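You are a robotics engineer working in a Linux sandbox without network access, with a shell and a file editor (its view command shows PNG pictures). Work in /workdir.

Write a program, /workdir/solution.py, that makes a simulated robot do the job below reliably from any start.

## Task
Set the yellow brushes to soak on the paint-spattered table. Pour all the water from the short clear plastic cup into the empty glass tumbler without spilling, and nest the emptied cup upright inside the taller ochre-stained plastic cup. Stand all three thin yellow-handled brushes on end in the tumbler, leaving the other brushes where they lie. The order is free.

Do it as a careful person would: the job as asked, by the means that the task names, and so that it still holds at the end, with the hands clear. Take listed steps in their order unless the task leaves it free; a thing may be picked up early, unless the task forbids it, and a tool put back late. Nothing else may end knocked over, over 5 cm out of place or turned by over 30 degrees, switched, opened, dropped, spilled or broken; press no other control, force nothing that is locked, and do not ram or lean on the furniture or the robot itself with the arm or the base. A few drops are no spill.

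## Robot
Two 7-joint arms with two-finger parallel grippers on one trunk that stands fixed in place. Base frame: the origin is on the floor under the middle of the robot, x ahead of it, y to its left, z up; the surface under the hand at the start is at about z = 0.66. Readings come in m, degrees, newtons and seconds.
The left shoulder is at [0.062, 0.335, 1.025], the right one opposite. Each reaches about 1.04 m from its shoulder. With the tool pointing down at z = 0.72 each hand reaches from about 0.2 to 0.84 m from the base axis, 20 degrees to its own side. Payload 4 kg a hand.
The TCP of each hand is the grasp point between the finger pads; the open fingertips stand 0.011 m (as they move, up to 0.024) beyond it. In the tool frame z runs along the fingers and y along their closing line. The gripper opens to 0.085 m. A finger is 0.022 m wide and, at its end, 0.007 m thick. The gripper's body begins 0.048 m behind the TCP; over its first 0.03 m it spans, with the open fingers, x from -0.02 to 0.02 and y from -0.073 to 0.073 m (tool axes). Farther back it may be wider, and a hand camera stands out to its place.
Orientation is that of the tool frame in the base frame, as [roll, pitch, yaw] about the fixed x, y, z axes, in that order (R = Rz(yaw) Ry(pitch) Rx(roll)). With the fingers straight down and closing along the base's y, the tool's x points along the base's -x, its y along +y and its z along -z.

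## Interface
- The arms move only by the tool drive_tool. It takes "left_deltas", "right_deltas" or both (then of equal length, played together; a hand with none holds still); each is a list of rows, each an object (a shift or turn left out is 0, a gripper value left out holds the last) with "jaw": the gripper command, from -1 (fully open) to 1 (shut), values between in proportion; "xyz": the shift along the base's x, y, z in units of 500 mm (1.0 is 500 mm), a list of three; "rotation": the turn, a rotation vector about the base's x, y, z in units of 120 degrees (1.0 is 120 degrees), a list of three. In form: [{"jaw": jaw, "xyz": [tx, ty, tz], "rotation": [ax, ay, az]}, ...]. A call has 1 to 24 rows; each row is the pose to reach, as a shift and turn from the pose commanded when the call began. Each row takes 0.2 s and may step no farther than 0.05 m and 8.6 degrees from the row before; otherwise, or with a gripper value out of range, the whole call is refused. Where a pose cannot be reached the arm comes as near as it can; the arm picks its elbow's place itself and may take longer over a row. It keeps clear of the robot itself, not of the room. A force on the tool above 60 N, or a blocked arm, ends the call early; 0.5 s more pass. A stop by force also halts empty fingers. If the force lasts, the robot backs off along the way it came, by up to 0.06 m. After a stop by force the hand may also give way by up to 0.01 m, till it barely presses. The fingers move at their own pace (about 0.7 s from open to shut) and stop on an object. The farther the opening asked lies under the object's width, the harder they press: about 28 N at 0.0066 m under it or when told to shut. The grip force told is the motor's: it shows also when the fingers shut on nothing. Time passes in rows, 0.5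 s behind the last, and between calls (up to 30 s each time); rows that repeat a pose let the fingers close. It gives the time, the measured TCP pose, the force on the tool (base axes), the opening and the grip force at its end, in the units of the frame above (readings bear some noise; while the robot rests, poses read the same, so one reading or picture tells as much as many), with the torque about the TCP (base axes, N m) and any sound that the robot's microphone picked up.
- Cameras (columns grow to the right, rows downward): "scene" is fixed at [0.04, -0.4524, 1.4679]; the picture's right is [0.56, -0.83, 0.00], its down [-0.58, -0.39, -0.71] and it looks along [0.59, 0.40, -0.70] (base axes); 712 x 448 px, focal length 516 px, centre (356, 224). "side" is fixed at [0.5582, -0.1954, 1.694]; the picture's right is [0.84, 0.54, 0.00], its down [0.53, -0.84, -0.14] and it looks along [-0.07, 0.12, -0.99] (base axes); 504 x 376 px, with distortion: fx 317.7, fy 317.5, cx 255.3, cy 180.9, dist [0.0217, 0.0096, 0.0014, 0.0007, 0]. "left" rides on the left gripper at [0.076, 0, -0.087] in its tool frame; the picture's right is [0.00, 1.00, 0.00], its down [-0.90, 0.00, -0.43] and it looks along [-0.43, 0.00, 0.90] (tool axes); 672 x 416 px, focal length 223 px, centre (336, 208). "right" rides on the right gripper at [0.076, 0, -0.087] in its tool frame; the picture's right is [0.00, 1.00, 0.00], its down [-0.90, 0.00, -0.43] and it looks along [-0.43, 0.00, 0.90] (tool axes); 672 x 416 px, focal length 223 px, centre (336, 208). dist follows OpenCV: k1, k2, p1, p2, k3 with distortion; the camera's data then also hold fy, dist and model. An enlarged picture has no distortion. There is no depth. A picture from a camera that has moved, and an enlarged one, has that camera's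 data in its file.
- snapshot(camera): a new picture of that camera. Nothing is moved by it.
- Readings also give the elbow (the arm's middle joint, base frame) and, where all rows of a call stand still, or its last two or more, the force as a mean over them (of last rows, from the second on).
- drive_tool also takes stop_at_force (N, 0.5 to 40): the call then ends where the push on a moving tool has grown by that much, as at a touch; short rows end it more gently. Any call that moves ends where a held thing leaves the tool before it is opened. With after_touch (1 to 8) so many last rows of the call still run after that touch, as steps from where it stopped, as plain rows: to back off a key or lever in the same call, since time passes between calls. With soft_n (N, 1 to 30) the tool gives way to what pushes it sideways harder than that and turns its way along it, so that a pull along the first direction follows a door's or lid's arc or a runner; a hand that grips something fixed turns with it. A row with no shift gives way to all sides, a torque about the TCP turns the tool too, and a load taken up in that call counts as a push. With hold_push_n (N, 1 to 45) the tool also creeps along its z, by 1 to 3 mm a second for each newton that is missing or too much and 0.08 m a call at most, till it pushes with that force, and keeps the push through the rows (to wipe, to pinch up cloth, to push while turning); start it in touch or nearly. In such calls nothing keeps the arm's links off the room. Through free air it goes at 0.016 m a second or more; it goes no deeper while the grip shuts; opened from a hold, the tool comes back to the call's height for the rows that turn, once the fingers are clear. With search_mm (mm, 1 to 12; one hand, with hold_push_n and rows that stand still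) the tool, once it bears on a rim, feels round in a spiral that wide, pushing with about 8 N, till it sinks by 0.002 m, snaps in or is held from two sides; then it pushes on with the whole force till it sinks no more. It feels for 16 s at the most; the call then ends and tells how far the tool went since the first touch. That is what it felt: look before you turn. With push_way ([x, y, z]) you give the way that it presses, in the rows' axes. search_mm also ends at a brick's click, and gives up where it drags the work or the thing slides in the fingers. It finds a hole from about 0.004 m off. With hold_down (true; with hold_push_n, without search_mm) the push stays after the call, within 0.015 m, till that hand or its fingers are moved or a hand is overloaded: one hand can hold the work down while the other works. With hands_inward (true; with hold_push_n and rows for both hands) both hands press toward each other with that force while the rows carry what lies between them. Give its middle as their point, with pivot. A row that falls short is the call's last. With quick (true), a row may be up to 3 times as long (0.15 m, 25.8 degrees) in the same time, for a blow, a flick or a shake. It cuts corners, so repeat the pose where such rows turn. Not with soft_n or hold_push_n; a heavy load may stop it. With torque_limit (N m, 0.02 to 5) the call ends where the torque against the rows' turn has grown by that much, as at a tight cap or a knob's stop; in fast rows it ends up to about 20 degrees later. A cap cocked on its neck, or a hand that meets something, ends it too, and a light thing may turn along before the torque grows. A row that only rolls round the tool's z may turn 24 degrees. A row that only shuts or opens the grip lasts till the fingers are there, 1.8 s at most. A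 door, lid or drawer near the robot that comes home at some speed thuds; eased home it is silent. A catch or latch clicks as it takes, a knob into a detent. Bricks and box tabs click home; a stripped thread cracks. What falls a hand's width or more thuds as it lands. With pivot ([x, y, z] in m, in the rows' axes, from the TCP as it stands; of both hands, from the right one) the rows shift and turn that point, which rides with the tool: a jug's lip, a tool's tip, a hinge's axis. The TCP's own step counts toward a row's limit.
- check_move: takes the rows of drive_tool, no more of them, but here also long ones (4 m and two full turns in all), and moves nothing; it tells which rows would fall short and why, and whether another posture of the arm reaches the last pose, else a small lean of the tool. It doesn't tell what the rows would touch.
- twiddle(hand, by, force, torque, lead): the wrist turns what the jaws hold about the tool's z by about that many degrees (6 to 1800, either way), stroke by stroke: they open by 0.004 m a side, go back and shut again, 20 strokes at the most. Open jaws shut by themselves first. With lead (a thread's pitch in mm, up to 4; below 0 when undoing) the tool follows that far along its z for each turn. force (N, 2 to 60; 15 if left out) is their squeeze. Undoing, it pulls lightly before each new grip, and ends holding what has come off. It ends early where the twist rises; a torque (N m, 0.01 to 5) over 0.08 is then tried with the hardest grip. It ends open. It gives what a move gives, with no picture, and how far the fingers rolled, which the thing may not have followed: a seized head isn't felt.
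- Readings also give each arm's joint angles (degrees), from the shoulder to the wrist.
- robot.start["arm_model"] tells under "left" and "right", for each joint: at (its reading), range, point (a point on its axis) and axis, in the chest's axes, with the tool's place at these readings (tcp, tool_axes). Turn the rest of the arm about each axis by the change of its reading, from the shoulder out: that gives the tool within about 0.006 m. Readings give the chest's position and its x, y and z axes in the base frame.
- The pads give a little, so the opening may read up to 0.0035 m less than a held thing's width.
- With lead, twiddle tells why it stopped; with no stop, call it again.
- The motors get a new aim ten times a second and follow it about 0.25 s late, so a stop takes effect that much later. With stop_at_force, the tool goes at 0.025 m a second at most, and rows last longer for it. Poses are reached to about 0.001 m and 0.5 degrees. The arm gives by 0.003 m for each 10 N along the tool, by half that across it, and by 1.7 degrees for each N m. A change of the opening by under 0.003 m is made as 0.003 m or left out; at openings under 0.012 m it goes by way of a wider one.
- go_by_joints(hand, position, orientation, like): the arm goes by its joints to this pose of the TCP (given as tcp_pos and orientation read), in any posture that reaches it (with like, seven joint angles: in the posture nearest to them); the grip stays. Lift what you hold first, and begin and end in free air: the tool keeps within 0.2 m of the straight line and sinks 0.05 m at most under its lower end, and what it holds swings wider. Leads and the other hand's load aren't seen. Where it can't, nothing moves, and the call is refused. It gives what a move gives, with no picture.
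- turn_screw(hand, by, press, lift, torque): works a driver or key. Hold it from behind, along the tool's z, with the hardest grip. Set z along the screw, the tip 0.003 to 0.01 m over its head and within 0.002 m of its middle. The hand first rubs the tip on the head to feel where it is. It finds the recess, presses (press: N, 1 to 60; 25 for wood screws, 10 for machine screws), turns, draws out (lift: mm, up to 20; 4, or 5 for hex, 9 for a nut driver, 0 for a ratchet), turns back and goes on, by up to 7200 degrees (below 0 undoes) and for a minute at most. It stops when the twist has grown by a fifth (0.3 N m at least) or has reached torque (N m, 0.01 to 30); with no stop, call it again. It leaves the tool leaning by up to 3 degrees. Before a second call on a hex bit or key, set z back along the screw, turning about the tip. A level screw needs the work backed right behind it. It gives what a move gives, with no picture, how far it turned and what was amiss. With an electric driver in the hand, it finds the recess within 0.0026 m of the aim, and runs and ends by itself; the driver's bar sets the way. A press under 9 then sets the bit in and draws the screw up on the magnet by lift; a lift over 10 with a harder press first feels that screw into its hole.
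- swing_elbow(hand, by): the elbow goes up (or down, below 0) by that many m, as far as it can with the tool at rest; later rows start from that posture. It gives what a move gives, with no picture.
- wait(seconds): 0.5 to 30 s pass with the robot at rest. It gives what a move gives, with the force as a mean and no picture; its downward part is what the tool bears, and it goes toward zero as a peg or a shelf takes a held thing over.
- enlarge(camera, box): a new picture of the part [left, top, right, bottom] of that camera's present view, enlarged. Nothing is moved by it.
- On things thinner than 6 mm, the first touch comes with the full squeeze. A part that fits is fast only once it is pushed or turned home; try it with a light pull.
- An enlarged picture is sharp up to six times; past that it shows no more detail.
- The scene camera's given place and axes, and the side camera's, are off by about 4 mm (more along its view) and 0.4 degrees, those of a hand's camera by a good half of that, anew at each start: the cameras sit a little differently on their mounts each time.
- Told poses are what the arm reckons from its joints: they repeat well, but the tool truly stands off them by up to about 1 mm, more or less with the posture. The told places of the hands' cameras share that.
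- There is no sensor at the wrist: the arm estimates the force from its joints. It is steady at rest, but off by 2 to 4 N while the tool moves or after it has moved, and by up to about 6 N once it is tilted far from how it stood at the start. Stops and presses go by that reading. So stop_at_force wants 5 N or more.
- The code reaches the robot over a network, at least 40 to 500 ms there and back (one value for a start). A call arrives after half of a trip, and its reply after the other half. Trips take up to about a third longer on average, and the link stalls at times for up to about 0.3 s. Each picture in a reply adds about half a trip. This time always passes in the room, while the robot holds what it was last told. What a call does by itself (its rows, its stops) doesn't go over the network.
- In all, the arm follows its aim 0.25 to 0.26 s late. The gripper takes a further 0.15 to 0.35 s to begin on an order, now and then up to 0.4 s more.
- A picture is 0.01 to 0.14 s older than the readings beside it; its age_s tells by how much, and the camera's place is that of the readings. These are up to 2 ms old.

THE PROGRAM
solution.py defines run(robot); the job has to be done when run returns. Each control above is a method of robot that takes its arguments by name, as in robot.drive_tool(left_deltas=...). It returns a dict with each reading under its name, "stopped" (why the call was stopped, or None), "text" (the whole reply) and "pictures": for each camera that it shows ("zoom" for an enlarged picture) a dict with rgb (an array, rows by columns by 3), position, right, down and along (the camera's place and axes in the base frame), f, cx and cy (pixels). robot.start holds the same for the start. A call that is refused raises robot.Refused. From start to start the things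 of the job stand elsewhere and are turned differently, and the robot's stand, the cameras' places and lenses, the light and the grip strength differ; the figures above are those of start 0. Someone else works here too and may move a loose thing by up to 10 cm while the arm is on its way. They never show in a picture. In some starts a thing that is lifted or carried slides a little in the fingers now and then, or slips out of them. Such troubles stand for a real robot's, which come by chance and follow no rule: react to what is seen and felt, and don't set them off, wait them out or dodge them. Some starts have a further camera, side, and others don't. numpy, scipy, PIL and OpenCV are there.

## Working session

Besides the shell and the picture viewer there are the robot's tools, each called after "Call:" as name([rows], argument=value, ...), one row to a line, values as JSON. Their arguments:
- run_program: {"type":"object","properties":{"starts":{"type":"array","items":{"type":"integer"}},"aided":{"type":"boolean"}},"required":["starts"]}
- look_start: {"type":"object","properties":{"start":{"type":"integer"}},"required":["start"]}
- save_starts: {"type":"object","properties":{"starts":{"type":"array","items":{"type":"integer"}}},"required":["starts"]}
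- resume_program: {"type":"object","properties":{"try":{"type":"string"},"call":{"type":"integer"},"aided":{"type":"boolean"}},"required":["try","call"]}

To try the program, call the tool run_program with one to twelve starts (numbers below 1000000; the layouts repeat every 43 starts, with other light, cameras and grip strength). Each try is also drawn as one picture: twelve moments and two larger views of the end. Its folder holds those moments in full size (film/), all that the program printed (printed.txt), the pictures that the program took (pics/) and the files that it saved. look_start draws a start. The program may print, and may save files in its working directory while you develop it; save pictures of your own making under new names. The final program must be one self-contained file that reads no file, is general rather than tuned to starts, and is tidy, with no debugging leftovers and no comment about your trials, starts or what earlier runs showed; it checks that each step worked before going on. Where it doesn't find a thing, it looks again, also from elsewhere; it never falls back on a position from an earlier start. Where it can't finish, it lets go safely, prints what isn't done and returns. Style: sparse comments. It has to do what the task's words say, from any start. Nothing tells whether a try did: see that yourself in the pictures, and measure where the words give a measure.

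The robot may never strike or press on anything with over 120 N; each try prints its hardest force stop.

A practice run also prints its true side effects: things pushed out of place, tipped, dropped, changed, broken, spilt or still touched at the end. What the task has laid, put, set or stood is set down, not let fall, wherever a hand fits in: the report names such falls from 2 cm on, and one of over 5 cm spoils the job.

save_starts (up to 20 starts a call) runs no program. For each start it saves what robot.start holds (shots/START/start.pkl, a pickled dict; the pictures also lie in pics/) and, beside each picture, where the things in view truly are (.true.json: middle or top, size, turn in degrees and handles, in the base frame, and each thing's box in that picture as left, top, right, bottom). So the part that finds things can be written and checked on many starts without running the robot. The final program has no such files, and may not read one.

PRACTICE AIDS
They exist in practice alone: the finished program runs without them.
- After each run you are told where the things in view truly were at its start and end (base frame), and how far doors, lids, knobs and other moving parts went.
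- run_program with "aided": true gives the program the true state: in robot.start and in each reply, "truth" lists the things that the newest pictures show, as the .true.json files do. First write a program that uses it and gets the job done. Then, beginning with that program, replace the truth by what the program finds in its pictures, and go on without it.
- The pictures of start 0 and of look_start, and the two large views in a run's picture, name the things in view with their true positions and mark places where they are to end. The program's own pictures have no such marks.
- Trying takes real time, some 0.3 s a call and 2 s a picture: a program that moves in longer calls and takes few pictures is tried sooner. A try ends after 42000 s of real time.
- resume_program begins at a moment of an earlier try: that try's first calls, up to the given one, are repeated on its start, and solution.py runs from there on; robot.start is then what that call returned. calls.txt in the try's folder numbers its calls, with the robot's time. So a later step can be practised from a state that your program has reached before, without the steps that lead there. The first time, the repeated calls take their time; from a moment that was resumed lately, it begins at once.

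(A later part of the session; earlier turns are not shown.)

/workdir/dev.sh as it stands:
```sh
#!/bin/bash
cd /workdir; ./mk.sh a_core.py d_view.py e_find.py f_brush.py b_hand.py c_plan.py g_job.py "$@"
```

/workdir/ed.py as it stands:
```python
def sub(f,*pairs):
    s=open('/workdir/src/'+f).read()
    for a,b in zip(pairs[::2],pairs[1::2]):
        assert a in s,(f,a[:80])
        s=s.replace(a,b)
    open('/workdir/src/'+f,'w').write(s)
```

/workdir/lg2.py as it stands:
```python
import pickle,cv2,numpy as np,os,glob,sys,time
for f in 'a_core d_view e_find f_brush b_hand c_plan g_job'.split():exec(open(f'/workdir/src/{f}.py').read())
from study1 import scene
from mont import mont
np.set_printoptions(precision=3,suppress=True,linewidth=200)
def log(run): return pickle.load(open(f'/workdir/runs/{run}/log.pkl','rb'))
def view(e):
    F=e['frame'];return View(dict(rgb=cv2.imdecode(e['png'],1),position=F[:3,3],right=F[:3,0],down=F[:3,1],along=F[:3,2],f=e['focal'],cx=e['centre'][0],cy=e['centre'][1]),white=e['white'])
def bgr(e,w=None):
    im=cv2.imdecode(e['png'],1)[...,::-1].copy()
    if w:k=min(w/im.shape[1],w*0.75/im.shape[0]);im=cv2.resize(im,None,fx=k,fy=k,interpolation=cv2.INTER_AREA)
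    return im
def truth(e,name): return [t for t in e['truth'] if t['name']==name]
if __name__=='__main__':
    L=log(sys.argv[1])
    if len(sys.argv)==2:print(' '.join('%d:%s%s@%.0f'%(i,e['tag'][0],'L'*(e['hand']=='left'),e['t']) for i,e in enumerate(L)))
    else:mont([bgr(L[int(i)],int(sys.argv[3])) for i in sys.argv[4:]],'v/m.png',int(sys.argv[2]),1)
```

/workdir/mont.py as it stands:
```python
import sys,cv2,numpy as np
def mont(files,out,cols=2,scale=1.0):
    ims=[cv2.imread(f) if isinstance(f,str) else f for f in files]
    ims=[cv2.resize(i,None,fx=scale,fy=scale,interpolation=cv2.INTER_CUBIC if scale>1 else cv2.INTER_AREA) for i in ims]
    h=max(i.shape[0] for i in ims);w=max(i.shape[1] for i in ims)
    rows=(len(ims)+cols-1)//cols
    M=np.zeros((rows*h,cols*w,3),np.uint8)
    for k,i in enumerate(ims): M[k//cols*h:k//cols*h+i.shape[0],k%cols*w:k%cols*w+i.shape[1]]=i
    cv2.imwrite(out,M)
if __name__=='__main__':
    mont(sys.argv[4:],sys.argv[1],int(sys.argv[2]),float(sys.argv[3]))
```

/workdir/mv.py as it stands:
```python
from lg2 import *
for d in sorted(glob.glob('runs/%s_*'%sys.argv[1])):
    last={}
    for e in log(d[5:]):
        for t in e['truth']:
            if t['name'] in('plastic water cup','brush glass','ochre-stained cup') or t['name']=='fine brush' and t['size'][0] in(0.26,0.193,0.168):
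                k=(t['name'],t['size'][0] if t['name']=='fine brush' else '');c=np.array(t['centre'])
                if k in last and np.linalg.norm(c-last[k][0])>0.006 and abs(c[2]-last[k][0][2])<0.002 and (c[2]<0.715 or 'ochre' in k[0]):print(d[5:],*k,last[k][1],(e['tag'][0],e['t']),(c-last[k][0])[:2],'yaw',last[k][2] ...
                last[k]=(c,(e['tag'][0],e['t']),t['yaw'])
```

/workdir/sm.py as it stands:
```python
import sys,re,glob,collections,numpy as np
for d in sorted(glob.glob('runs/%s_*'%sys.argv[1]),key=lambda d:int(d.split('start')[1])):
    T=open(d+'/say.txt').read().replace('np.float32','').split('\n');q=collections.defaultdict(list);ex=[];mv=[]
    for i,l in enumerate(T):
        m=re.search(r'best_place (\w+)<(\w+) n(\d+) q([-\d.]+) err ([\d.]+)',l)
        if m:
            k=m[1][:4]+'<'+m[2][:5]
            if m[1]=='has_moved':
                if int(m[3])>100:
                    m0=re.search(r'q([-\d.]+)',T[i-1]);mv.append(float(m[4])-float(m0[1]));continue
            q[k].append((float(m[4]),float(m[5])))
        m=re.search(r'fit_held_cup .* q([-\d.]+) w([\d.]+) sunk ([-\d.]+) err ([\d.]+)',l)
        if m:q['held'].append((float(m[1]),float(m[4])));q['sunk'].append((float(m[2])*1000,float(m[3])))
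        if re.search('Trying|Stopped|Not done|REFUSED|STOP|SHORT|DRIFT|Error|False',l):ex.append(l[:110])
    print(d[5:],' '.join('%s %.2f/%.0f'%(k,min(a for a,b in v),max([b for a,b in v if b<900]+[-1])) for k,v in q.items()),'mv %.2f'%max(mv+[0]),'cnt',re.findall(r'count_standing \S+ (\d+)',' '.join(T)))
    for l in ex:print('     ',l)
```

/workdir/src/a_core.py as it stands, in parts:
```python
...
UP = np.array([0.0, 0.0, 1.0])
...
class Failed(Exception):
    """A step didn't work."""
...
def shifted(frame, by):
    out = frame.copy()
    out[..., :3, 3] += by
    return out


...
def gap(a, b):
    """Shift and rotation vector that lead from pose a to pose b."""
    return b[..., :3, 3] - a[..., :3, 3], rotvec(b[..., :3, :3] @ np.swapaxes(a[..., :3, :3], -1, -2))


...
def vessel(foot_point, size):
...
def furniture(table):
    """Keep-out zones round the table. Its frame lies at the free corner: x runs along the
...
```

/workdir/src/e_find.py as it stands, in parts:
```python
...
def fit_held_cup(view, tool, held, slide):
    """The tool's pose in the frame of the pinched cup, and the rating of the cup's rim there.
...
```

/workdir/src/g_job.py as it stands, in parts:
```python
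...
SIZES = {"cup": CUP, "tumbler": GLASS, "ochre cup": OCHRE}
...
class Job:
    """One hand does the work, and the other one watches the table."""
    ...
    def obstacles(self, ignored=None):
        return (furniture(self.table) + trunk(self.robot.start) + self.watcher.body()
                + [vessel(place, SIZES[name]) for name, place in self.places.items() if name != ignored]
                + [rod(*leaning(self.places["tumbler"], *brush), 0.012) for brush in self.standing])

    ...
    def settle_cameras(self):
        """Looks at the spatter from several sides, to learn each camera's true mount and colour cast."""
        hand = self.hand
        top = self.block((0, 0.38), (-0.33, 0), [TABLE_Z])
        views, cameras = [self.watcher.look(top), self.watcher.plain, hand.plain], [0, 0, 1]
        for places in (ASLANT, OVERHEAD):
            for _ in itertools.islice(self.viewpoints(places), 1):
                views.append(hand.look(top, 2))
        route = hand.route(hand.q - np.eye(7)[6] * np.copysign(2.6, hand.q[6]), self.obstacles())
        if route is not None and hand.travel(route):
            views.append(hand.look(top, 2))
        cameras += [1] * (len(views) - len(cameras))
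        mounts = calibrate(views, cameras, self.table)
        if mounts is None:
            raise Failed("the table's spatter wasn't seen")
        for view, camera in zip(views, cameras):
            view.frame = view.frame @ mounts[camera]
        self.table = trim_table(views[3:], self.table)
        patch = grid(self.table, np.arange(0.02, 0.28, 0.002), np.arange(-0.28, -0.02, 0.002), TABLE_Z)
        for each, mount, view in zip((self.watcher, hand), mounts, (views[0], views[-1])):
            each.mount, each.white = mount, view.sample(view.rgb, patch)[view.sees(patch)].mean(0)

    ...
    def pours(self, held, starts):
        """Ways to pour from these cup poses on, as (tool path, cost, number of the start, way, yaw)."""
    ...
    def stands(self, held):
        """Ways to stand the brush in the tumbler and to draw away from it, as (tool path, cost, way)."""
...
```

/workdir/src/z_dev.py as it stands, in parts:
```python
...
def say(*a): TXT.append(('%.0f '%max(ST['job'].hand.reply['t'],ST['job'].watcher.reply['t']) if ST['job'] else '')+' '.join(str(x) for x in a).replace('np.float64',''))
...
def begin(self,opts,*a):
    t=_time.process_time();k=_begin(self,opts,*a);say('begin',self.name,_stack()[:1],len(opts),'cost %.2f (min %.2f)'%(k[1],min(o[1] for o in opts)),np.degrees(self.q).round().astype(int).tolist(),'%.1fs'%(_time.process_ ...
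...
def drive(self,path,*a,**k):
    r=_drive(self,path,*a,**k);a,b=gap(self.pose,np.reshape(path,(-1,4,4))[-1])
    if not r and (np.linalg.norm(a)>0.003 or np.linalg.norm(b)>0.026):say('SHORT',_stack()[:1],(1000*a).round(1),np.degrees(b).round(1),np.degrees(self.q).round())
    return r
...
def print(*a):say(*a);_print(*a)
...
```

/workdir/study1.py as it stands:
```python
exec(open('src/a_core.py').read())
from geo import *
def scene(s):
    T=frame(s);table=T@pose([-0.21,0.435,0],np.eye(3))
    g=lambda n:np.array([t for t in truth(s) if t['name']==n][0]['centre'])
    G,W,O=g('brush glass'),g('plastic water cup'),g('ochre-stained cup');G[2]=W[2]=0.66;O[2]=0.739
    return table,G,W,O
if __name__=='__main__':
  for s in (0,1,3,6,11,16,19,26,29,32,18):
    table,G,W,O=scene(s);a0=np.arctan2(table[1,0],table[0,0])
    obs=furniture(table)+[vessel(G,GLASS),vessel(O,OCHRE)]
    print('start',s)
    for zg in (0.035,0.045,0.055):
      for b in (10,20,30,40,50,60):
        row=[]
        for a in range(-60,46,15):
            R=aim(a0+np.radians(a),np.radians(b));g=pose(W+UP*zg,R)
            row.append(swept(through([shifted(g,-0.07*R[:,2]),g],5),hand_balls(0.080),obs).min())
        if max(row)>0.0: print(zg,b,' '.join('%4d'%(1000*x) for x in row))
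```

```bash
cd /workdir && cat > src/z_test.py <<'E'


_bco=Job.bring_cup_over
def bring_cup_over(self):
    self.places['tumbler']=self.places['tumbler']+self.table[:3,:3]@[-0.05,0.02,0];say('FAKE tumbler');return _bco(self)
Job.bring_cup_over=bring_cup_over
_nest=Job.nest;CNT={'n':0,'s':0}
def nest(self):
    CNT['n']+=1
    if CNT['n']==1:self.places['ochre cup']=self.places['ochre cup']+self.table[:3,:3]@[-0.05,0,0];say('FAKE ochre')
    return _nest(self)
Job.nest=nest
_sb=Job.stand_brush
def stand_brush(self,length):
    CNT['s']+=1
    if CNT['s']==1:self.places['tumbler']=self.places['tumbler']+self.table[:3,:3]@[-0.02,-0.06,0];say('FAKE tumbler')
    if len(self.standing)==2:
        self.hand.begin(self.stands(self.held),self.obstacles())
        def bad():raise Failed('FAKE barred')
        self.put_back=bad;raise Failed('FAKE')
    return _sb(self,length)
Job.stand_brush=stand_brush
E
./dev.sh z_dev.py z_test.py
```

```text
(no output)
```

Call:
run_program(starts=[25], aided=true)

```text
start 25: the program ran to its end; ended at 357 s after 219 calls; force stops 0; side effects: none; picture: runs/024_start25/film.png
truly, at the start (base frame, m): plastic water cup middle [0.622, -0.127, 0.699], turned -135.0 degrees; brush glass middle [0.559, -0.035, 0.71], turned -135.0 degrees; ochre-stained cup middle [0.675, -0.315, 0.796], turned -135.0 degrees; fine brush middle [0.368, -0.085, 0.663], turned -135.0 degrees; fine brush middle [0.407, -0.138, 0.663], turned -135.0 degrees; fine brush middle [0.453, -0.184, 0.663], turned -135.0 degrees; waterfall panel middle [0.536, -0.487, 1.274], turned -135.0 degrees; grape slat middle [0.699, 0.233, 0.98], turned -45.0 degrees; pale lily slat middle [0.636, 0.296, 0.981], turned -45.0 degrees;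 round painted panel middle [0.434, -0.598, 0.82], turned -135.0 degrees; dark green pot lid middle [0.512, -0.402, 0.736], turned -137.0 degrees; red ochre pot lid middle [0.554, -0.36, 0.736], turned -134.0 degrees; burnt umber pot lid middle [0.554, -0.444, 0.736], turned -134.0 degrees; square-headed lily slat middle [0.576, 0.356, 0.982], turned -45.0 degrees; fine brush middle [0.601, -0.399, 0.742], turned 51.0 degrees; fine brush middle [0.591, -0.347, 0.742], turned 50.0 degrees
truly, at the end (base frame, m): plastic water cup middle [0.675, -0.314, 0.8], turned -166.0 degrees; brush glass middle [0.559, -0.035, 0.71], turned -135.0 degrees; ochre-stained cup middle [0.675, -0.314, 0.796], turned -136.0 degrees; fine brush middle [0.574, 0.004, 0.782], turned -109.0 degrees; fine brush middle [0.577, -0.052, 0.755], turned 157.0 degrees; fine brush middle [0.591, -0.134, 0.663], turned 140.0 degrees; fine brush middle [0.52, -0.27, 0.662], turned 49.0 degrees; fine brush middle [0.525, -0.313, 0.663], turned 42.0 degrees; violet pot lid middle [0.596, -0.318, 0.736], turned -136.0 degrees; green earth pot lid middle [0.638, -0.275, 0.736], turned -133.0 degrees; paint rag middle [0.558, 0.087, 0.678], its own corners [[0.489, 0.135, 0.658], [0.566, 0.02, 0.662], [0.615, 0.035, 0.664], [0.547, 0.152, 0.661]], 35% lying open; violet paint pot middle [0.596, -0.318, 0.706], turned -136.0 degrees; green earth paint pot middle [0.638, -0.275, 0.706], turned -133.0 degrees; red ochre pot lid middle [0.554, -0.36, 0.736], turned -134.0 degrees; fine brush middle [0.591, -0.347, 0.742], turned 50.0 degrees; dark blue pot lid middle [0.692, -0.221, 0.736], turned -137.0 degrees
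Stopped: FAKE barred
Done: pouring the water
Done: nesting the cup
Not done: standing the brushes
```

```bash
cd /workdir && ./dev.sh z_dev.py; grep -v "fit_held\|viewpoints" runs/024_start25/say.txt | cut -c1-110 | tail -48
```

```text
90 best_place has_moved<pick_cup n10477 q1.25 err 1.4
100 FAKE tumbler
106 best_place has_moved<bring_cup_over n25 q-0.02 err 48.5
106 best_place has_moved<bring_cup_over n12321 q1.16 err 1.4
110 best_place has_moved<bring_cup_over n25 q1.09 err 1.4
110 best_place has_moved<bring_cup_over n12321 q1.09 err 1.4
132 FAKE ochre
145 begin right ['nest'] 18 cost -3.85 (min -3.85) [51, 35, 5, 120, 72, 64, 14] 1.0s
145 best_place has_moved<nest n25 q0.06 err 50.8
145 best_place has_moved<nest n12321 q0.55 err 0.6
149 begin right ['nest'] 17 cost -2.09 (min -2.09) [50, 40, 5, 105, 64, 69, 16] 0.3s
149 best_place has_moved<nest n25 q0.46 err 0.9
149 best_place has_moved<nest n12321 q0.46 err 0.9
174 best_place sees_nested<do_cup n6875 q0.64 err 2.7
176 best_place has_moved<survey n25 q1.04 err 1.4
176 best_place has_moved<survey n12321 q1.04 err 1.4
176 find_brushes survey<next_brush [((0.167), 1.0), ((0.191), 0.7), ((0.257), 0.6)]
200 begin right ['pick_brush'] 81 cost -39.22 (min -39.22) [29, 40, -14, 108, 17, 33, -10] 0.2s
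200 confirm 0.257 0.170 0.1
203 confirm 0.257 0.170 0.1
208 FAKE tumbler
218 begin right ['stand_brush'] 151 cost -1.26 (min -1.50) [-6, 40, -17, 129, 39, -59, 0] 0.7s
218 best_place has_moved<stand_brush n25 q0.21 err 62.4
218 best_place has_moved<stand_brush n12321 q1.02 err 1.1
221 begin right ['stand_brush'] 181 cost -0.98 (min -1.50) [-6, 42, -16, 119, 67, -57, -14] 0.4s
221 best_place has_moved<stand_brush n25 q1.03 err 1.1
221 best_place has_moved<stand_brush n12321 q1.03 err 1.1
238 best_place has_moved<survey n25 q1.01 err 1.6
238 best_place has_moved<survey n12321 q1.01 err 1.6
238 find_brushes survey<next_brush [((0.167), 1.1), ((0.191), 0.8)]
252 begin right ['pick_brush'] 49 cost -30.14 (min -30.14) [14, 41, -23, 110, 27, 34, -10] 0.2s
252 confirm 0.191 0.125 -0.2
254 confirm 0.191 0.125 0.4
273 begin right ['stand_brush'] 79 cost -0.22 (min -1.14) [47, 48, -14, 120, -64, -79, 16] 0.7s
273 best_place has_moved<stand_brush n25 q1.09 err 1.1
273 best_place has_moved<stand_brush n12321 q1.09 err 1.1
288 best_place has_moved<survey n25 q0.97 err 1.6
288 best_place has_moved<survey n12321 q0.97 err 1.6
288 find_brushes survey<next_brush [((0.167), 0.6), ((0.217), 55.5)]
309 begin right ['pick_brush'] 21 cost -26.00 (min -26.00) [16, 42, -9, 103, 10, 36, 14] 0.5s
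309 confirm 0.167 0.125 0.1
312 confirm 0.167 0.125 0.1
326 REFUSED go_by_joints it found no way there; nothing moved
338 begin right ['stand_brush'] 42 cost 0.60 (min -0.99) [72, 56, 19, 89, 66, 70, -140] 1.0s
338 Stopped: FAKE barred
357 Done: pouring the water
357 Done: nesting the cup
357 Not done: standing the brushes
```

```bash
cd /workdir && python3 - <<'E'
from ed import sub
sub('g_job.py','''        hand = self.hand
        shift = gap(hand.pose, self.trail[0])[0]
        hand.drive([shifted(hand.pose, shift * [1, 1, 0]), shifted(hand.pose, shift)], step=0.005, stop_at_force=6)
''','''        hand, origin = self.hand, self.trail[0]
        hand.drive(shifted(origin, (hand.pose - origin)[2, 3] * UP), step=0.015)
        hand.drive(origin, step=0.005, stop_at_force=8)
''')
E
./dev.sh z_dev.py
```

```text
(no output)
```

Call:
run_program(starts=[26,27,29,30,31,1,2,4], aided=true)

```text
start 26: the program ran to its end; ended at 384 s after 237 calls; force stops 0; side effects: none; picture: runs/025_start26/film.png
truly, at the start (base frame, m): plastic water cup middle [0.693, -0.198, 0.699], turned -135.0 degrees; brush glass middle [0.651, -0.102, 0.71], turned -167.0 degrees; ochre-stained cup middle [0.746, -0.385, 0.796], turned -135.0 degrees; fine brush middle [0.436, -0.182, 0.663], turned -140.0 degrees; fine brush middle [0.555, -0.228, 0.663], turned -138.0 degrees; fine brush middle [0.542, -0.3, 0.663], turned -142.0 degrees; waterfall panel middle [0.606, -0.557, 1.274], turned -135.0 degrees; grape slat middle [0.769, 0.163, 0.98], turned -45.0 degrees; pale lily slat middle [0.707, 0.225, 0.981], turned -45.0 degrees; square-headed lily slat middle [0.647, 0.285, 0.982], turned -45.0 degrees; round painted panel middle [0.505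, -0.669, 0.82], turned -135.0 degrees; coppered lily slat middle [0.589, 0.343, 0.979], turned -45.0 degrees; dark green pot lid middle [0.583, -0.472, 0.736], turned -137.0 degrees; red ochre pot lid middle [0.625, -0.43, 0.736], turned -134.0 degrees; burnt umber pot lid middle [0.625, -0.515, 0.736], turned -134.0 degrees; fine brush middle [0.662, -0.418, 0.742], turned 50.0 degrees
truly, at the end (base frame, m): plastic water cup middle [0.746, -0.385, 0.8], turned -135.0 degrees; brush glass middle [0.651, -0.102, 0.71], turned -167.0 degrees; ochre-stained cup middle [0.746, -0.385, 0.796], turned -135.0 degrees; fine brush middle [0.684, -0.075, 0.783], turned -139.0 degrees; fine brush middle [0.669, -0.099, 0.757], turned -167.0 degrees; fine brush middle [0.635, -0.087, 0.746], turned -80.0 degrees; oval painted panel middle [0.869, -0.294, 1.15], turned -135.0 degrees; fine brush middle [0.78, -0.252, 0.849], turned 32.0 degrees; picture card middle [0.817, -0.226, 0.845], turned -135.0 degrees; square-headed lily slat middle [0.647, 0.285, 0.982], turned -45.0 degrees; coppered lily slat middle [0.589, 0.343, 0.979], turned -45.0 degrees; pale lily slat middle [0.707, 0.225, 0.981], turned -45.0 degrees; fine brush middle [0.872, -0.271, 0.849], turned 44.0 degrees; wicker basket middle [0.816, -0.234, 0.792], turned -133.0 degrees; water lily slat middle [0.533, 0.399, 0.979], turned -45.0 degrees; grape slat middle [0.769, 0.163, 0.98], turned -45.0 degrees
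Trying again: stopped (right hand): the held thing left the tool; the commanded pose is now the measured one
Done: pouring the water
Done: nesting the cup
Done: standing the brushes

start 27: the program ran to its end; ended at 362 s after 215 calls; force stops 0; side effects: none; picture: runs/025_start27/film.png
truly, at the start (base frame, m): plastic water cup middle [0.622, -0.127, 0.699], turned -135.0 degrees; brush glass middle [0.559, -0.035, 0.71], turned -135.0 degrees; ochre-stained cup middle [0.675, -0.315, 0.796], turned -135.0 degrees; fine brush middle [0.372, -0.1, 0.663], turned 31.0 degrees; fine brush middle [0.407, -0.138, 0.663], turned -135.0 degrees; fine brush middle [0.482, -0.188, 0.663], turned 97.0 degrees; waterfall panel middle [0.536, -0.487, 1.274], turned -135.0 degrees; pale lily slat middle [0.636, 0.296, 0.981], turned -45.0 degrees; square-headed lily slat middle [0.576, 0.356, 0.982], turned -45.0 degrees; grape slat middle [0.699, 0.233, 0.98], turned -45.0 degrees; round painted panel middle [0.434, -0.598, 0.82], turned -135.0 degrees; coppered lily slat middle [0.518, 0.413, 0.979], turned -45.0 degrees; oval painted panel middle [0.798, -0.223, 1.15], turned -135.0 degrees; dark green pot lid middle [0.512, -0.402, 0.736], turned -137.0 degrees; red ochre pot lid middle [0.554, -0.36, 0.736], turned -134.0 degrees; burnt umber pot lid middle [0.554, -0.444, 0.736], turned -134.0 degrees
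truly, at the end (base frame, m): plastic water cup middle [0.676, -0.314, 0.8], turned -166.0 degrees; brush glass middle [0.559, -0.035, 0.71], turned -135.0 degrees; ochre-stained cup middle [0.676, -0.314, 0.796], turned -136.0 degrees; fine brush middle [0.601, -0.04, 0.782], turned 173.0 degrees; fine brush middle [0.572, -0.026, 0.758], turned -144.0 degrees; fine brush middle [0.555, -0.056, 0.745], turned 119.0 degrees; grape slat middle [0.699, 0.233, 0.98], turned -45.0 degrees; fine brush middle [0.709, -0.181, 0.849], turned 32.0 degrees; pale lily slat middle [0.636, 0.296, 0.981], turned -45.0 degrees; oval painted panel middle [0.798, -0.223, 1.15], turned -135.0 degrees; picture card middle [0.747, -0.156, 0.845], turned -135.0 degrees; square-headed lily slat middle [0.576, 0.356, 0.982], turned -45.0 degrees; coppered lily slat middle [0.518, 0.413, 0.979], turned -45.0 degrees; wicker basket middle [0.745, -0.163, 0.792], turned -133.0 degrees; fine brush middle [0.801, -0.2, 0.849], turned 44.0 degrees; paint rag middle [0.558, 0.086, 0.678], its own corners [[0.489, 0.134, 0.658], [0.566, 0.02, 0.662], [0.615, 0.035, 0.664], [0.547, 0.151, 0.661]], 35% lying open
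Done: pouring the water
Done: nesting the cup
Done: standing the brushes

start 29: the program ran to its end; ended at 396 s after 256 calls; force stops 0; side effects: none; picture: runs/025_start29/film.png
truly, at the start (base frame, m): plastic water cup middle [0.542, -0.184, 0.699], turned 51.0 degrees; brush glass middle [0.488, -0.106, 0.71], turned -135.0 degrees; ochre-stained cup middle [0.605, -0.385, 0.796], turned -135.0 degrees; fine brush middle [0.332, -0.12, 0.663], turned 33.0 degrees; fine brush middle [0.336, -0.209, 0.663], turned -135.0 degrees; fine brush middle [0.396, -0.246, 0.663], turned 50.0 degrees; waterfall panel middle [0.465, -0.557, 1.274], turned -135.0 degrees; grape slat middle [0.628, 0.163, 0.98], turned -45.0 degrees; pale lily slat middle [0.566, 0.225, 0.981], turned -45.0 degrees; picture card middle [0.676, -0.226, 0.845], turned -135.0 degrees; fine brush middle [0.638, -0.252, 0.849], turned 32.0 degrees; oval painted panel middle [0.728, -0.294, 1.15], turned -135.0 degrees; square-headed lily slat middle [0.506, 0.285, 0.982], turned -45.0 degrees; fine brush middle [0.73, -0.271, 0.849], turned 44.0 degrees; wicker basket middle [0.675, -0.234, 0.792], turned -133.0 degrees; gilded lily slat middle [0.89, -0.143, 1.182], turned -135.0 degrees
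truly, at the end (base frame, m): plastic water cup middle [0.605, -0.385, 0.806], turned 9.0 degrees; brush glass middle [0.488, -0.106, 0.71], turned -135.0 degrees; ochre-stained cup middle [0.604, -0.385, 0.796], turned -135.0 degrees; fine brush middle [0.502, -0.066, 0.782], turned -105.0 degrees; fine brush middle [0.509, -0.119, 0.754], turned 156.0 degrees; fine brush middle [0.497, -0.109, 0.748], turned -172.0 degrees; square-headed lily slat middle [0.506, 0.285, 0.982], turned -45.0 degrees; coppered lily slat middle [0.448, 0.343, 0.979], turned -45.0 degrees; grape slat middle [0.628, 0.163, 0.98], turned -45.0 degrees; pale lily slat middle [0.566, 0.225, 0.981], turned -45.0 degrees; water lily slat middle [0.392, 0.399, 0.979], turned -45.0 degrees; fine brush middle [0.638, -0.252, 0.849], turned 32.0 degrees; picture card middle [0.676, -0.226, 0.845], turned -135.0 degrees; oval painted panel middle [0.728, -0.294, 1.15], turned -135.0 degrees; laurel slat middle [0.336, 0.453, 0.976], turned -45.0 degrees; paint rag middle [0.487, 0.016, 0.678], its own corners [[0.418, 0.064, 0.658], [0.495, -0.051, 0.662], [0.544, -0.035, 0.664], [0.476, 0.081, 0.661]], 35% lying open
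Trying again: no way for the arm from here
Done: pouring the water
Done: nesting the cup
Done: standing the brushes

start 30: the program ran to its end; ended at 402 s after 216 calls; force stops 0; side effects: none; picture: runs/025_start30/film.png
truly, at the start (base frame, m): plastic water cup middle [0.658, -0.233, 0.699], turned -135.0 degrees; brush glass middle [0.555, -0.117, 0.71], turned 131.0 degrees; ochre-stained cup middle [0.711, -0.421, 0.796], turned -135.0 degrees; fine brush middle [0.403, -0.191, 0.663], turned -135.0 degrees; fine brush middle [0.439, -0.214, 0.663], turned -122.0 degrees; fine brush middle [0.532, -0.289, 0.663], turned 13.0 degrees; waterfall panel middle [0.571, -0.593, 1.274], turned -135.0 degrees; dark green pot lid middle [0.547, -0.508, 0.736], turned -137.0 degrees; pale lily slat middle [0.672, 0.19, 0.981], turned -45.0 degrees; red ochre pot lid middle [0.589, -0.466, 0.736], turned -134.0 degrees; round painted panel middle [0.47, -0.704, 0.82], turned -135.0 degrees; grape slat middle [0.734, 0.127, 0.98], turned -45.0 degrees; square-headed lily slat middle [0.612, 0.25, 0.982], turned -45.0 degrees; fine brush middle [0.627, -0.453, 0.742], turned 50.0 degrees; burnt umber pot lid middle [0.59, -0.55, 0.736], turned -134.0 degrees; violet pot lid middle [0.631, -0.424, 0.736], turned -136.0 degrees
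truly, at the end (base frame, m): plastic water cup middle [0.711, -0.421, 0.8], turned -165.0 degrees; brush glass middle [0.555, -0.117, 0.71], turned 131.0 degrees; ochre-stained cup middle [0.711, -0.421, 0.796], turned -135.0 degrees; fine brush middle [0.597, -0.115, 0.782], turned -177.0 degrees; fine brush middle [0.579, -0.107, 0.755], turned 177.0 degrees; fine brush middle [0.561, -0.109, 0.748], turned -141.0 degrees; square-headed lily slat middle [0.612, 0.25, 0.982], turned -45.0 degrees; oval painted panel middle [0.834, -0.329, 1.15], turned -135.0 degrees; coppered lily slat middle [0.554, 0.307, 0.979], turned -45.0 degrees; fine brush middle [0.745, -0.287, 0.849], turned 32.0 degrees; grape slat middle [0.734, 0.127, 0.98], turned -45.0 degrees; pale lily slat middle [0.672, 0.19, 0.981], turned -45.0 degrees; picture card middle [0.782, -0.261, 0.845], turned -135.0 degrees; water lily slat middle [0.498, 0.363, 0.979], turned -45.0 degrees; fine brush middle [0.837, -0.306, 0.849], turned 44.0 degrees; wicker basket middle [0.781, -0.269, 0.792], turned -133.0 degrees
Done: pouring the water
Done: nesting the cup
Done: standing the brushes

start 31: the program ran to its end; ended at 404 s after 213 calls; force stops 0; side effects: none; picture: runs/025_start31/film.png
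truly, at the start (base frame, m): plastic water cup middle [0.622, -0.127, 0.699], turned -135.0 degrees; brush glass middle [0.559, -0.035, 0.71], turned -135.0 degrees; ochre-stained cup middle [0.675, -0.315, 0.796], turned -135.0 degrees; fine brush middle [0.405, -0.061, 0.663], turned -125.0 degrees; fine brush middle [0.452, -0.136, 0.663], turned 40.0 degrees; fine brush middle [0.48, -0.176, 0.663], turned 59.0 degrees; waterfall panel middle [0.536, -0.487, 1.274], turned -135.0 degrees; square-headed lily slat middle [0.576, 0.356, 0.982], turned -45.0 degrees; pale lily slat middle [0.636, 0.296, 0.981], turned -45.0 degrees; oval painted panel middle [0.798, -0.223, 1.15], turned -135.0 degrees; coppered lily slat middle [0.518, 0.413, 0.979], turned -45.0 degrees; grape slat middle [0.699, 0.233, 0.98], turned -45.0 degrees; dark green pot lid middle [0.512, -0.402, 0.736], turned -137.0 degrees; red ochre pot lid middle [0.554, -0.36, 0.736], turned -134.0 degrees; fine brush middle [0.591, -0.347, 0.742], turned 50.0 degrees; fine brush middle [0.709, -0.181, 0.849], turned 32.0 degrees
truly, at the end (base frame, m): plastic water cup middle [0.675, -0.314, 0.8], turned -166.0 degrees; brush glass middle [0.559, -0.035, 0.71], turned -135.0 degrees; ochre-stained cup middle [0.675, -0.314, 0.796], turned -136.0 degrees; fine brush middle [0.576, 0.003, 0.782], turned -112.0 degrees; fine brush middle [0.58, -0.05, 0.755], turned 165.0 degrees; fine brush middle [0.568, -0.046, 0.745], turned 145.0 degrees; grape slat middle [0.699, 0.233, 0.98], turned -45.0 degrees; square-headed lily slat middle [0.576, 0.356, 0.982], turned -45.0 degrees; fine brush middle [0.709, -0.181, 0.849], turned 32.0 degrees; pale lily slat middle [0.636, 0.296, 0.981],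 turned -45.0 degrees; oval painted panel middle [0.798, -0.223, 1.15], turned -135.0 degrees; picture card middle [0.747, -0.155, 0.845], turned -135.0 degrees; coppered lily slat middle [0.518, 0.413, 0.979], turned -45.0 degrees; water lily slat middle [0.462, 0.469, 0.979], turned -45.0 degrees; wicker basket middle [0.745, -0.163, 0.792], turned -133.0 degrees; fine brush middle [0.801, -0.2, 0.849], turned 44.0 degrees
Done: pouring the water
Done: nesting the cup
Done: standing the brushes

start 1: the program ran to its end; ended at 343 s after 213 calls; force stops 0; side effects: none; picture: runs/025_start1/film.png
truly, at the start (base frame, m): plastic water cup middle [0.622, -0.127, 0.699], turned -135.0 degrees; brush glass middle [0.561, -0.047, 0.71], turned -82.0 degrees; ochre-stained cup middle [0.675, -0.315, 0.796], turned -135.0 degrees; fine brush middle [0.409, -0.044, 0.663], turned -140.0 degrees; fine brush middle [0.407, -0.138, 0.663], turned -135.0 degrees; fine brush middle [0.488, -0.216, 0.663], turned 17.0 degrees; waterfall panel middle [0.536, -0.487, 1.274], turned -135.0 degrees; pale lily slat middle [0.636, 0.296, 0.981], turned -45.0 degrees; grape slat middle [0.699, 0.233, 0.98], turned -45.0 degrees; square-headed lily slat middle [0.576, 0.356, 0.982], turned -45.0 degrees; coppered lily slat middle [0.518, 0.413, 0.979], turned -45.0 degrees; water lily slat middle [0.462, 0.469, 0.979], turned -45.0 degrees; oval painted panel middle [0.798, -0.223, 1.15], turned -135.0 degrees; paint rag middle [0.558, 0.087, 0.678], its own corners [[0.489, 0.135, 0.658], [0.566, 0.02, 0.662], [0.615, 0.035, 0.664], [0.547, 0.152, 0.661]], 35% lying open; round painted panel middle [0.434, -0.598, 0.82], turned -135.0 degrees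; dark green pot lid middle [0.512, -0.402, 0.736], turned -137.0 degrees
truly, at the end (base frame, m): plastic water cup middle [0.676, -0.314, 0.8], turned -138.0 degrees; brush glass middle [0.561, -0.047, 0.71], turned -82.0 degrees; ochre-stained cup middle [0.676, -0.314, 0.796], turned -138.0 degrees; fine brush middle [0.579, -0.01, 0.782], turned -111.0 degrees; fine brush middle [0.582, -0.06, 0.754], turned 166.0 degrees; fine brush middle [0.569, -0.059, 0.745], turned 139.0 degrees; oval painted panel middle [0.798, -0.223, 1.15], turned -135.0 degrees; fine brush middle [0.709, -0.181, 0.849], turned 32.0 degrees; grape slat middle [0.699, 0.233, 0.98], turned -45.0 degrees; square-headed lily slat middle [0.576, 0.356, 0.982], turned -45.0 degrees; picture card middle [0.747, -0.155, 0.845], turned -135.0 degrees; coppered lily slat middle [0.518, 0.413, 0.979], turned -45.0 degrees; pale lily slat middle [0.636, 0.296, 0.981], turned -45.0 degrees; water lily slat middle [0.462, 0.469, 0.979], turned -45.0 degrees; fine brush middle [0.801, -0.2, 0.849], turned 44.0 degrees; wicker basket middle [0.745, -0.163, 0.792], turned -133.0 degrees
Done: pouring the water
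Done: nesting the cup
Done: standing the brushes

start 2: the program ran to its end; ended at 395 s after 232 calls; force stops 0; side effects: none; picture: runs/025_start2/film.png
truly, at the start (base frame, m): plastic water cup middle [0.622, -0.127, 0.699], turned -135.0 degrees; brush glass middle [0.559, -0.035, 0.71], turned -135.0 degrees; ochre-stained cup middle [0.675, -0.315, 0.796], turned -135.0 degrees; fine brush middle [0.433, -0.06, 0.663], turned 38.0 degrees; fine brush middle [0.407, -0.138, 0.663], turned -135.0 degrees; fine brush middle [0.496, -0.185, 0.663], turned 18.0 degrees; waterfall panel middle [0.536, -0.487, 1.274], turned -135.0 degrees; pale lily slat middle [0.636, 0.296, 0.981], turned -45.0 degrees; square-headed lily slat middle [0.576, 0.356, 0.982], turned -45.0 degrees; grape slat middle [0.699, 0.233, 0.98], turned -45.0 degrees; coppered lily slat middle [0.518, 0.413, 0.979], turned -45.0 degrees; red ochre pot lid middle [0.554, -0.36, 0.736], turned -134.0 degrees; oval painted panel middle [0.798, -0.223, 1.15], turned -135.0 degrees; dark green pot lid middle [0.512, -0.402, 0.736], turned -137.0 degrees; fine brush middle [0.709, -0.181, 0.849], turned 32.0 degrees; fine brush middle [0.591, -0.347, 0.742], turned 50.0 degrees
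truly, at the end (base frame, m): plastic water cup middle [0.675, -0.314, 0.8], turned -135.0 degrees; brush glass middle [0.559, -0.035, 0.71], turned -135.0 degrees; ochre-stained cup middle [0.675, -0.314, 0.796], turned -135.0 degrees; fine brush middle [0.575, 0.004, 0.782], turned -110.0 degrees; fine brush middle [0.579, -0.051, 0.755], turned 162.0 degrees; fine brush middle [0.566, -0.048, 0.745], turned 138.0 degrees; oval painted panel middle [0.798, -0.223, 1.15], turned -135.0 degrees; fine brush middle [0.709, -0.181, 0.849], turned 32.0 degrees; grape slat middle [0.699, 0.233, 0.98], turned -45.0 degrees; picture card middle [0.747, -0.155, 0.845], turned -135.0 degrees; square-headed lily slat middle [0.576, 0.356, 0.982], turned -45.0 degrees; pale lily slat middle [0.636, 0.296, 0.981], turned -45.0 degrees; coppered lily slat middle [0.518, 0.413, 0.979], turned -45.0 degrees; fine brush middle [0.801, -0.2, 0.849], turned 44.0 degrees; wicker basket middle [0.745, -0.163, 0.792], turned -133.0 degrees; water lily slat middle [0.462, 0.469, 0.979], turned -45.0 degrees
Trying again: stopped in row 6 (right hand): the held thing left the tool; the commanded pose is now the measured one
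Done: pouring the water
Done: nesting the cup
Done: standing the brushes

start 4: the program ran to its end; ended at 314 s after 215 calls; force stops 0; side effects: none; picture: runs/025_start4/film.png
truly, at the start (base frame, m): plastic water cup middle [0.63, -0.114, 0.699], turned 138.0 degrees; brush glass middle [0.559, -0.035, 0.71], turned -135.0 degrees; ochre-stained cup middle [0.675, -0.315, 0.796], turned -135.0 degrees; fine brush middle [0.368, -0.085, 0.663], turned -135.0 degrees; fine brush middle [0.398, -0.101, 0.663], turned 49.0 degrees; fine brush middle [0.453, -0.184, 0.663], turned -135.0 degrees; waterfall panel middle [0.536, -0.487, 1.274], turned -135.0 degrees; round painted panel middle [0.434, -0.598, 0.82], turned -135.0 degrees; dark green pot lid middle [0.512, -0.402, 0.736], turned -137.0 degrees; square-headed lily slat middle [0.576, 0.356, 0.982], turned -45.0 degrees; pale lily slat middle [0.636, 0.296, 0.981], turned -45.0 degrees; red ochre pot lid middle [0.554, -0.36, 0.736], turned -134.0 degrees; burnt umber pot lid middle [0.554, -0.444, 0.736], turned -134.0 degrees; fine brush middle [0.591, -0.347, 0.742], turned 50.0 degrees; coppered lily slat middle [0.518, 0.413, 0.979], turned -45.0 degrees; fine brush middle [0.601, -0.399, 0.742], turned 51.0 degrees
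truly, at the end (base frame, m): plastic water cup middle [0.675, -0.314, 0.8], turned 105.0 degrees; brush glass middle [0.559, -0.035, 0.71], turned -135.0 degrees; ochre-stained cup middle [0.675, -0.314, 0.796], turned -135.0 degrees; fine brush middle [0.601, -0.041, 0.784], turned 170.0 degrees; fine brush middle [0.569, -0.013, 0.754], turned -126.0 degrees; fine brush middle [0.559, -0.056, 0.745], turned 124.0 degrees; square-headed lily slat middle [0.576, 0.356, 0.982], turned -45.0 degrees; pale lily slat middle [0.636, 0.296, 0.981], turned -45.0 degrees; grape slat middle [0.699, 0.233, 0.98], turned -45.0 degrees; coppered lily slat middle [0.518, 0.413, 0.979], turned -45.0 degrees; fine brush middle [0.709, -0.181, 0.849], turned 32.0 degrees; picture card middle [0.747, -0.155, 0.845], turned -135.0 degrees; oval painted panel middle [0.798, -0.223, 1.15], turned -135.0 degrees; water lily slat middle [0.462, 0.469, 0.979], turned -45.0 degrees; paint rag middle [0.558, 0.087, 0.678], its own corners [[0.489, 0.135, 0.658], [0.566, 0.02, 0.662], [0.615, 0.035, 0.664], [0.547, 0.152, 0.661]], 35% lying open; wicker basket middle [0.745, -0.163, 0.792], turned -133.0 degrees
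Done: pouring the water
Done: nesting the cup
Done: standing the brushes
```

```bash
cd /workdir; python3 sm.py 025 | cut -c1-230; python3 mv.py 025
```

```text
025_start1 loca<prepa 0.62/2 loca<pick_ 0.62/1 pick<empty 0.57/2 has_<pick_ 1.20/0 held 0.36/3 sunk 8.00/4 has_<bring 1.17/1 has_<nest 0.52/0 sees<do_cu 0.64/4 has_<surve 0.84/1 has_<stand 0.86/1 mv 0.00 cnt ['4']
      129 REFUSED go_by_joints it found no way there; nothing moved
025_start2 loca<prepa 0.60/2 loca<pick_ 0.60/1 pick<empty 0.57/0 has_<pick_ 1.21/1 held 0.38/3 sunk 7.90/2 has_<bring 1.10/1 has_<nest 0.55/1 sees<do_cu 0.63/2 has_<surve 0.95/1 has_<stand 0.96/1 mv 0.00 cnt ['4']
      198 REFUSED go_by_joints it found no way there; nothing moved
      247 STOP drive_tool stopped in row 6 (right hand): the held thing left the tool; the commanded pose is now the
      252 Trying again: stopped in row 6 (right hand): the held thing left the tool; the commanded pose is now the m
025_start4 loca<prepa 0.60/1 loca<pick_ 0.59/1 pick<empty 0.56/2 has_<pick_ 1.15/1 held 0.42/2 sunk 8.40/1 has_<bring 1.12/1 has_<nest 0.58/2 sees<do_cu 0.63/1 has_<surve 0.82/4 has_<stand 0.88/3 mv 0.00 cnt ['3']
025_start26 loca<prepa 0.59/3 loca<pick_ 0.59/2 pick<empty 0.57/1 has_<pick_ 1.15/3 held 0.37/5 sunk 8.40/1 has_<bring 1.07/3 has_<nest 0.52/2 sees<do_cu 0.65/4 has_<surve 0.79/3 has_<stand 0.83/3 mv 0.00 cnt ['3']
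      317 STOP go_by_joints stopped (right hand): the held thing left the tool; the commanded pose is now the measur
      323 Trying again: stopped (right hand): the held thing left the tool; the commanded pose is now the measured o
025_start27 loca<prepa 0.57/1 loca<pick_ 0.55/1 pick<empty 0.53/2 has_<pick_ 1.23/1 held 0.43/2 sunk 8.60/-0 has_<bring 1.13/1 has_<nest 0.51/1 sees<do_cu 0.65/3 has_<surve 0.87/4 has_<stand 0.82/4 mv 0.00 cnt ['3']
025_start29 loca<prepa 0.61/1 loca<pick_ 0.61/1 pick<empty 0.55/1 has_<pick_ 1.17/1 held 0.47/2 sunk 8.00/0 has_<bring 1.14/1 has_<nest 0.49/1 sees<do_cu 0.64/4 has_<surve 0.80/4 has_<stand 0.84/4 mv 0.00 cnt ['3']
      108 Trying again: no way for the arm from here
      245 REFUSED go_by_joints it found no way there; nothing moved
025_start30 loca<prepa 0.49/2 loca<pick_ 0.50/2 pick<empty 0.51/2 has_<pick_ 1.26/0 held 0.36/3 sunk 6.10/2 has_<bring 1.26/0 has_<nest 0.47/5 sees<do_cu 0.62/3 has_<surve 0.91/3 has_<stand 0.94/2 mv 0.00 cnt ['3']
      136 REFUSED go_by_joints it found no way there; nothing moved
025_start31 loca<prepa 0.56/2 loca<pick_ 0.57/1 pick<empty 0.51/2 has_<pick_ 1.18/1 held 0.42/3 sunk 8.50/1 has_<bring 1.12/1 has_<nest 0.49/2 sees<do_cu 0.63/3 has_<surve 0.97/1 has_<stand 1.00/1 mv 0.00 cnt ['4']
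025_start26 fine brush 0.168 ('confirm_brush', 306.2) ('has_moved', 326.3) [-0.088  0.103] yaw -142.0 -84.0
```

```bash
cd /workdir && sed -n 10,34p runs/025_start29/say.txt | cut -c1-150; grep -B6 -A8 "STOP" runs/025_start26/say.txt | cut -c1-150; cat > t35.py <<'E'
from lg2 import *
import pickle
L=log('025_start29');e=[x for x in L if x['tag'][0]=='check_cup'][2]
class S:pass
j=Job.__new__(Job);j.table=e['table'];j.places=e['places'];j.standing=[]
j.obstacles=lambda ign=None:furniture(j.table)+[vessel(p,SIZES[n]) for n,p in j.places.items() if n!=ign]
pin=[x for x in L if x['tag'][0]=='check_cup'][0]['held']
h,q=fit_held_cup(view(e),e['pose'],pin,0.005);print(np.abs(h-pin)[:3].dot([0.04,0.04,0.04,1]),np.abs(e['held']-pin).max())
for held in (pin,e['held'],h):
    o=list(j.pours(held,[e['pose']@np.linalg.inv(held)]));print(len(o),[(round(np.degrees(x[3])),round(np.degrees(x[4]-x[3]))) for x in o][:30])
E
python3 t35.py
```

```text
78 begin right ['viewpoints'] 7 cost 0.00 (min 0.00) [-17, 3, -11, 139, -67, 27, -108] 0.1s
78 best_place locate<pick_cup n19979 q0.61 err 0.8
88 begin right ['pick_cup'] 175 cost -1.01 (min -1.11) [16, 38, -21, 132, -69, -37, -162] 1.1s
88 best_place pick_cup<empty_and_nest n25 q0.62 err 0.4
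88 best_place has_moved<pick_cup n25 q1.17 err 1.1
88 best_place has_moved<pick_cup n9979 q1.17 err 1.1
91 best_place pick_cup<empty_and_nest n25 q0.56 err 0.8
91 best_place has_moved<pick_cup n25 q1.19 err 1.1
91 best_place has_moved<pick_cup n9979 q1.19 err 1.1
95 fit_held_cup check_cup<pick_cup q0.50 w0.0084 sunk -0.2 err 1.8
97 fit_held_cup check_cup<pick_cup q0.52 w0.0084 sunk -1.0 err 1.1
100 fit_held_cup check_cup<pick_cup q0.52 w0.0084 sunk -0.2 err 1.3
108 Trying again: no way for the arm from here
114 begin right ['viewpoints'] 7 cost 0.00 (min 0.00) [-27, 3, -20, 139, -67, 27, -108] 0.1s
114 best_place locate<pick_cup n19979 q0.61 err 0.4
123 begin right ['pick_cup'] 175 cost -1.01 (min -1.13) [16, 38, -21, 132, -70, -37, -162] 1.1s
123 best_place pick_cup<empty_and_nest n25 q0.60 err 1.3
123 best_place has_moved<pick_cup n25 q1.17 err 1.1
123 best_place has_moved<pick_cup n9969 q1.17 err 1.1
126 best_place pick_cup<empty_and_nest n25 q0.55 err 0.8
126 best_place has_moved<pick_cup n25 q1.19 err 1.1
126 best_place has_moved<pick_cup n9969 q1.19 err 1.1
130 fit_held_cup check_cup<pick_cup q0.48 w0.0080 sunk -0.1 err 0.9
132 fit_held_cup check_cup<pick_cup q0.50 w0.0080 sunk -0.2 err 0.8
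135 fit_held_cup check_cup<pick_cup q0.52 w0.0080 sunk -0.1 err 1.8
291 best_place has_moved<survey n25 q0.85 err 2.4
291 best_place has_moved<survey n12321 q0.85 err 2.4
291 find_brushes survey<next_brush [((0.168), 1.6)]
303 begin right ['pick_brush'] 20 cost -26.15 (min -26.15) [-8, 49, -22, 91, 24, 45, 13] 0.2s
303 confirm 0.168 0.125 0.7
306 confirm 0.168 0.125 -0.3
317 STOP go_by_joints stopped (right hand): the held thing left the tool; the commanded pose is now the measured one
323 Trying again: stopped (right hand): the held thing left the tool; the commanded pose is now the measured one
326 begin right ['viewpoints'] 12 cost 0.00 (min 0.00) [-21, 15, -43, 100, 12, 63, -10] 0.1s
326 best_place has_moved<survey n25 q0.85 err 2.4
326 best_place has_moved<survey n12321 q0.85 err 2.4
326 find_brushes survey<next_brush [((0.166), 1.4)]
339 begin right ['pick_brush'] 24 cost -26.27 (min -26.27) [-2, 47, -40, 109, 46, 42, 30] 0.2s
339 confirm 0.166 0.125 0.0
342 confirm 0.166 0.125 0.4
[0.002 0.002 0.003] 0.0
31 [(90, 165), (90, 180), (90, 195), (90, 210), (105, 165), (105, 180), (105, 195), (105, 210), (105, 225), (105, 240), (120, 165), (120, 180), (120, 195), (120, 210), (120, 225), (135, 165), (135, 180), (135, 195), (135, 210), (150, 180), (150, 195), (165, 180), (165, 285), (240, 285), (255, 270), (255, 285), (270, 255), (270, 270), (270, 285), (285, 285)]
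31 [(90, 165), (90, 180), (90, 195), (90, 210), (105, 165), (105, 180), (105, 195), (105, 210), (105, 225), (105, 240), (120, 165), (120, 180), (120, 195), (120, 210), (120, 225), (135, 165), (135, 180), (135, 195), (135, 210), (150, 180), (150, 195), (165, 180), (165, 285), (240, 285), (255, 270), (255, 285), (270, 255), (270, 270), (270, 285), (285, 285)]
31 [(45, 270), (90, 165), (90, 180), (90, 195), (90, 210), (105, 165), (105, 180), (105, 195), (105, 210), (105, 225), (105, 240), (120, 165), (120, 180), (120, 195), (120, 210), (120, 225), (135, 165), (135, 180), (135, 195), (150, 165), (150, 180), (150, 195), (165, 180), (240, 285), (255, 270), (255, 285), (270, 255), (270, 270), (270, 285), (285, 285)]
```

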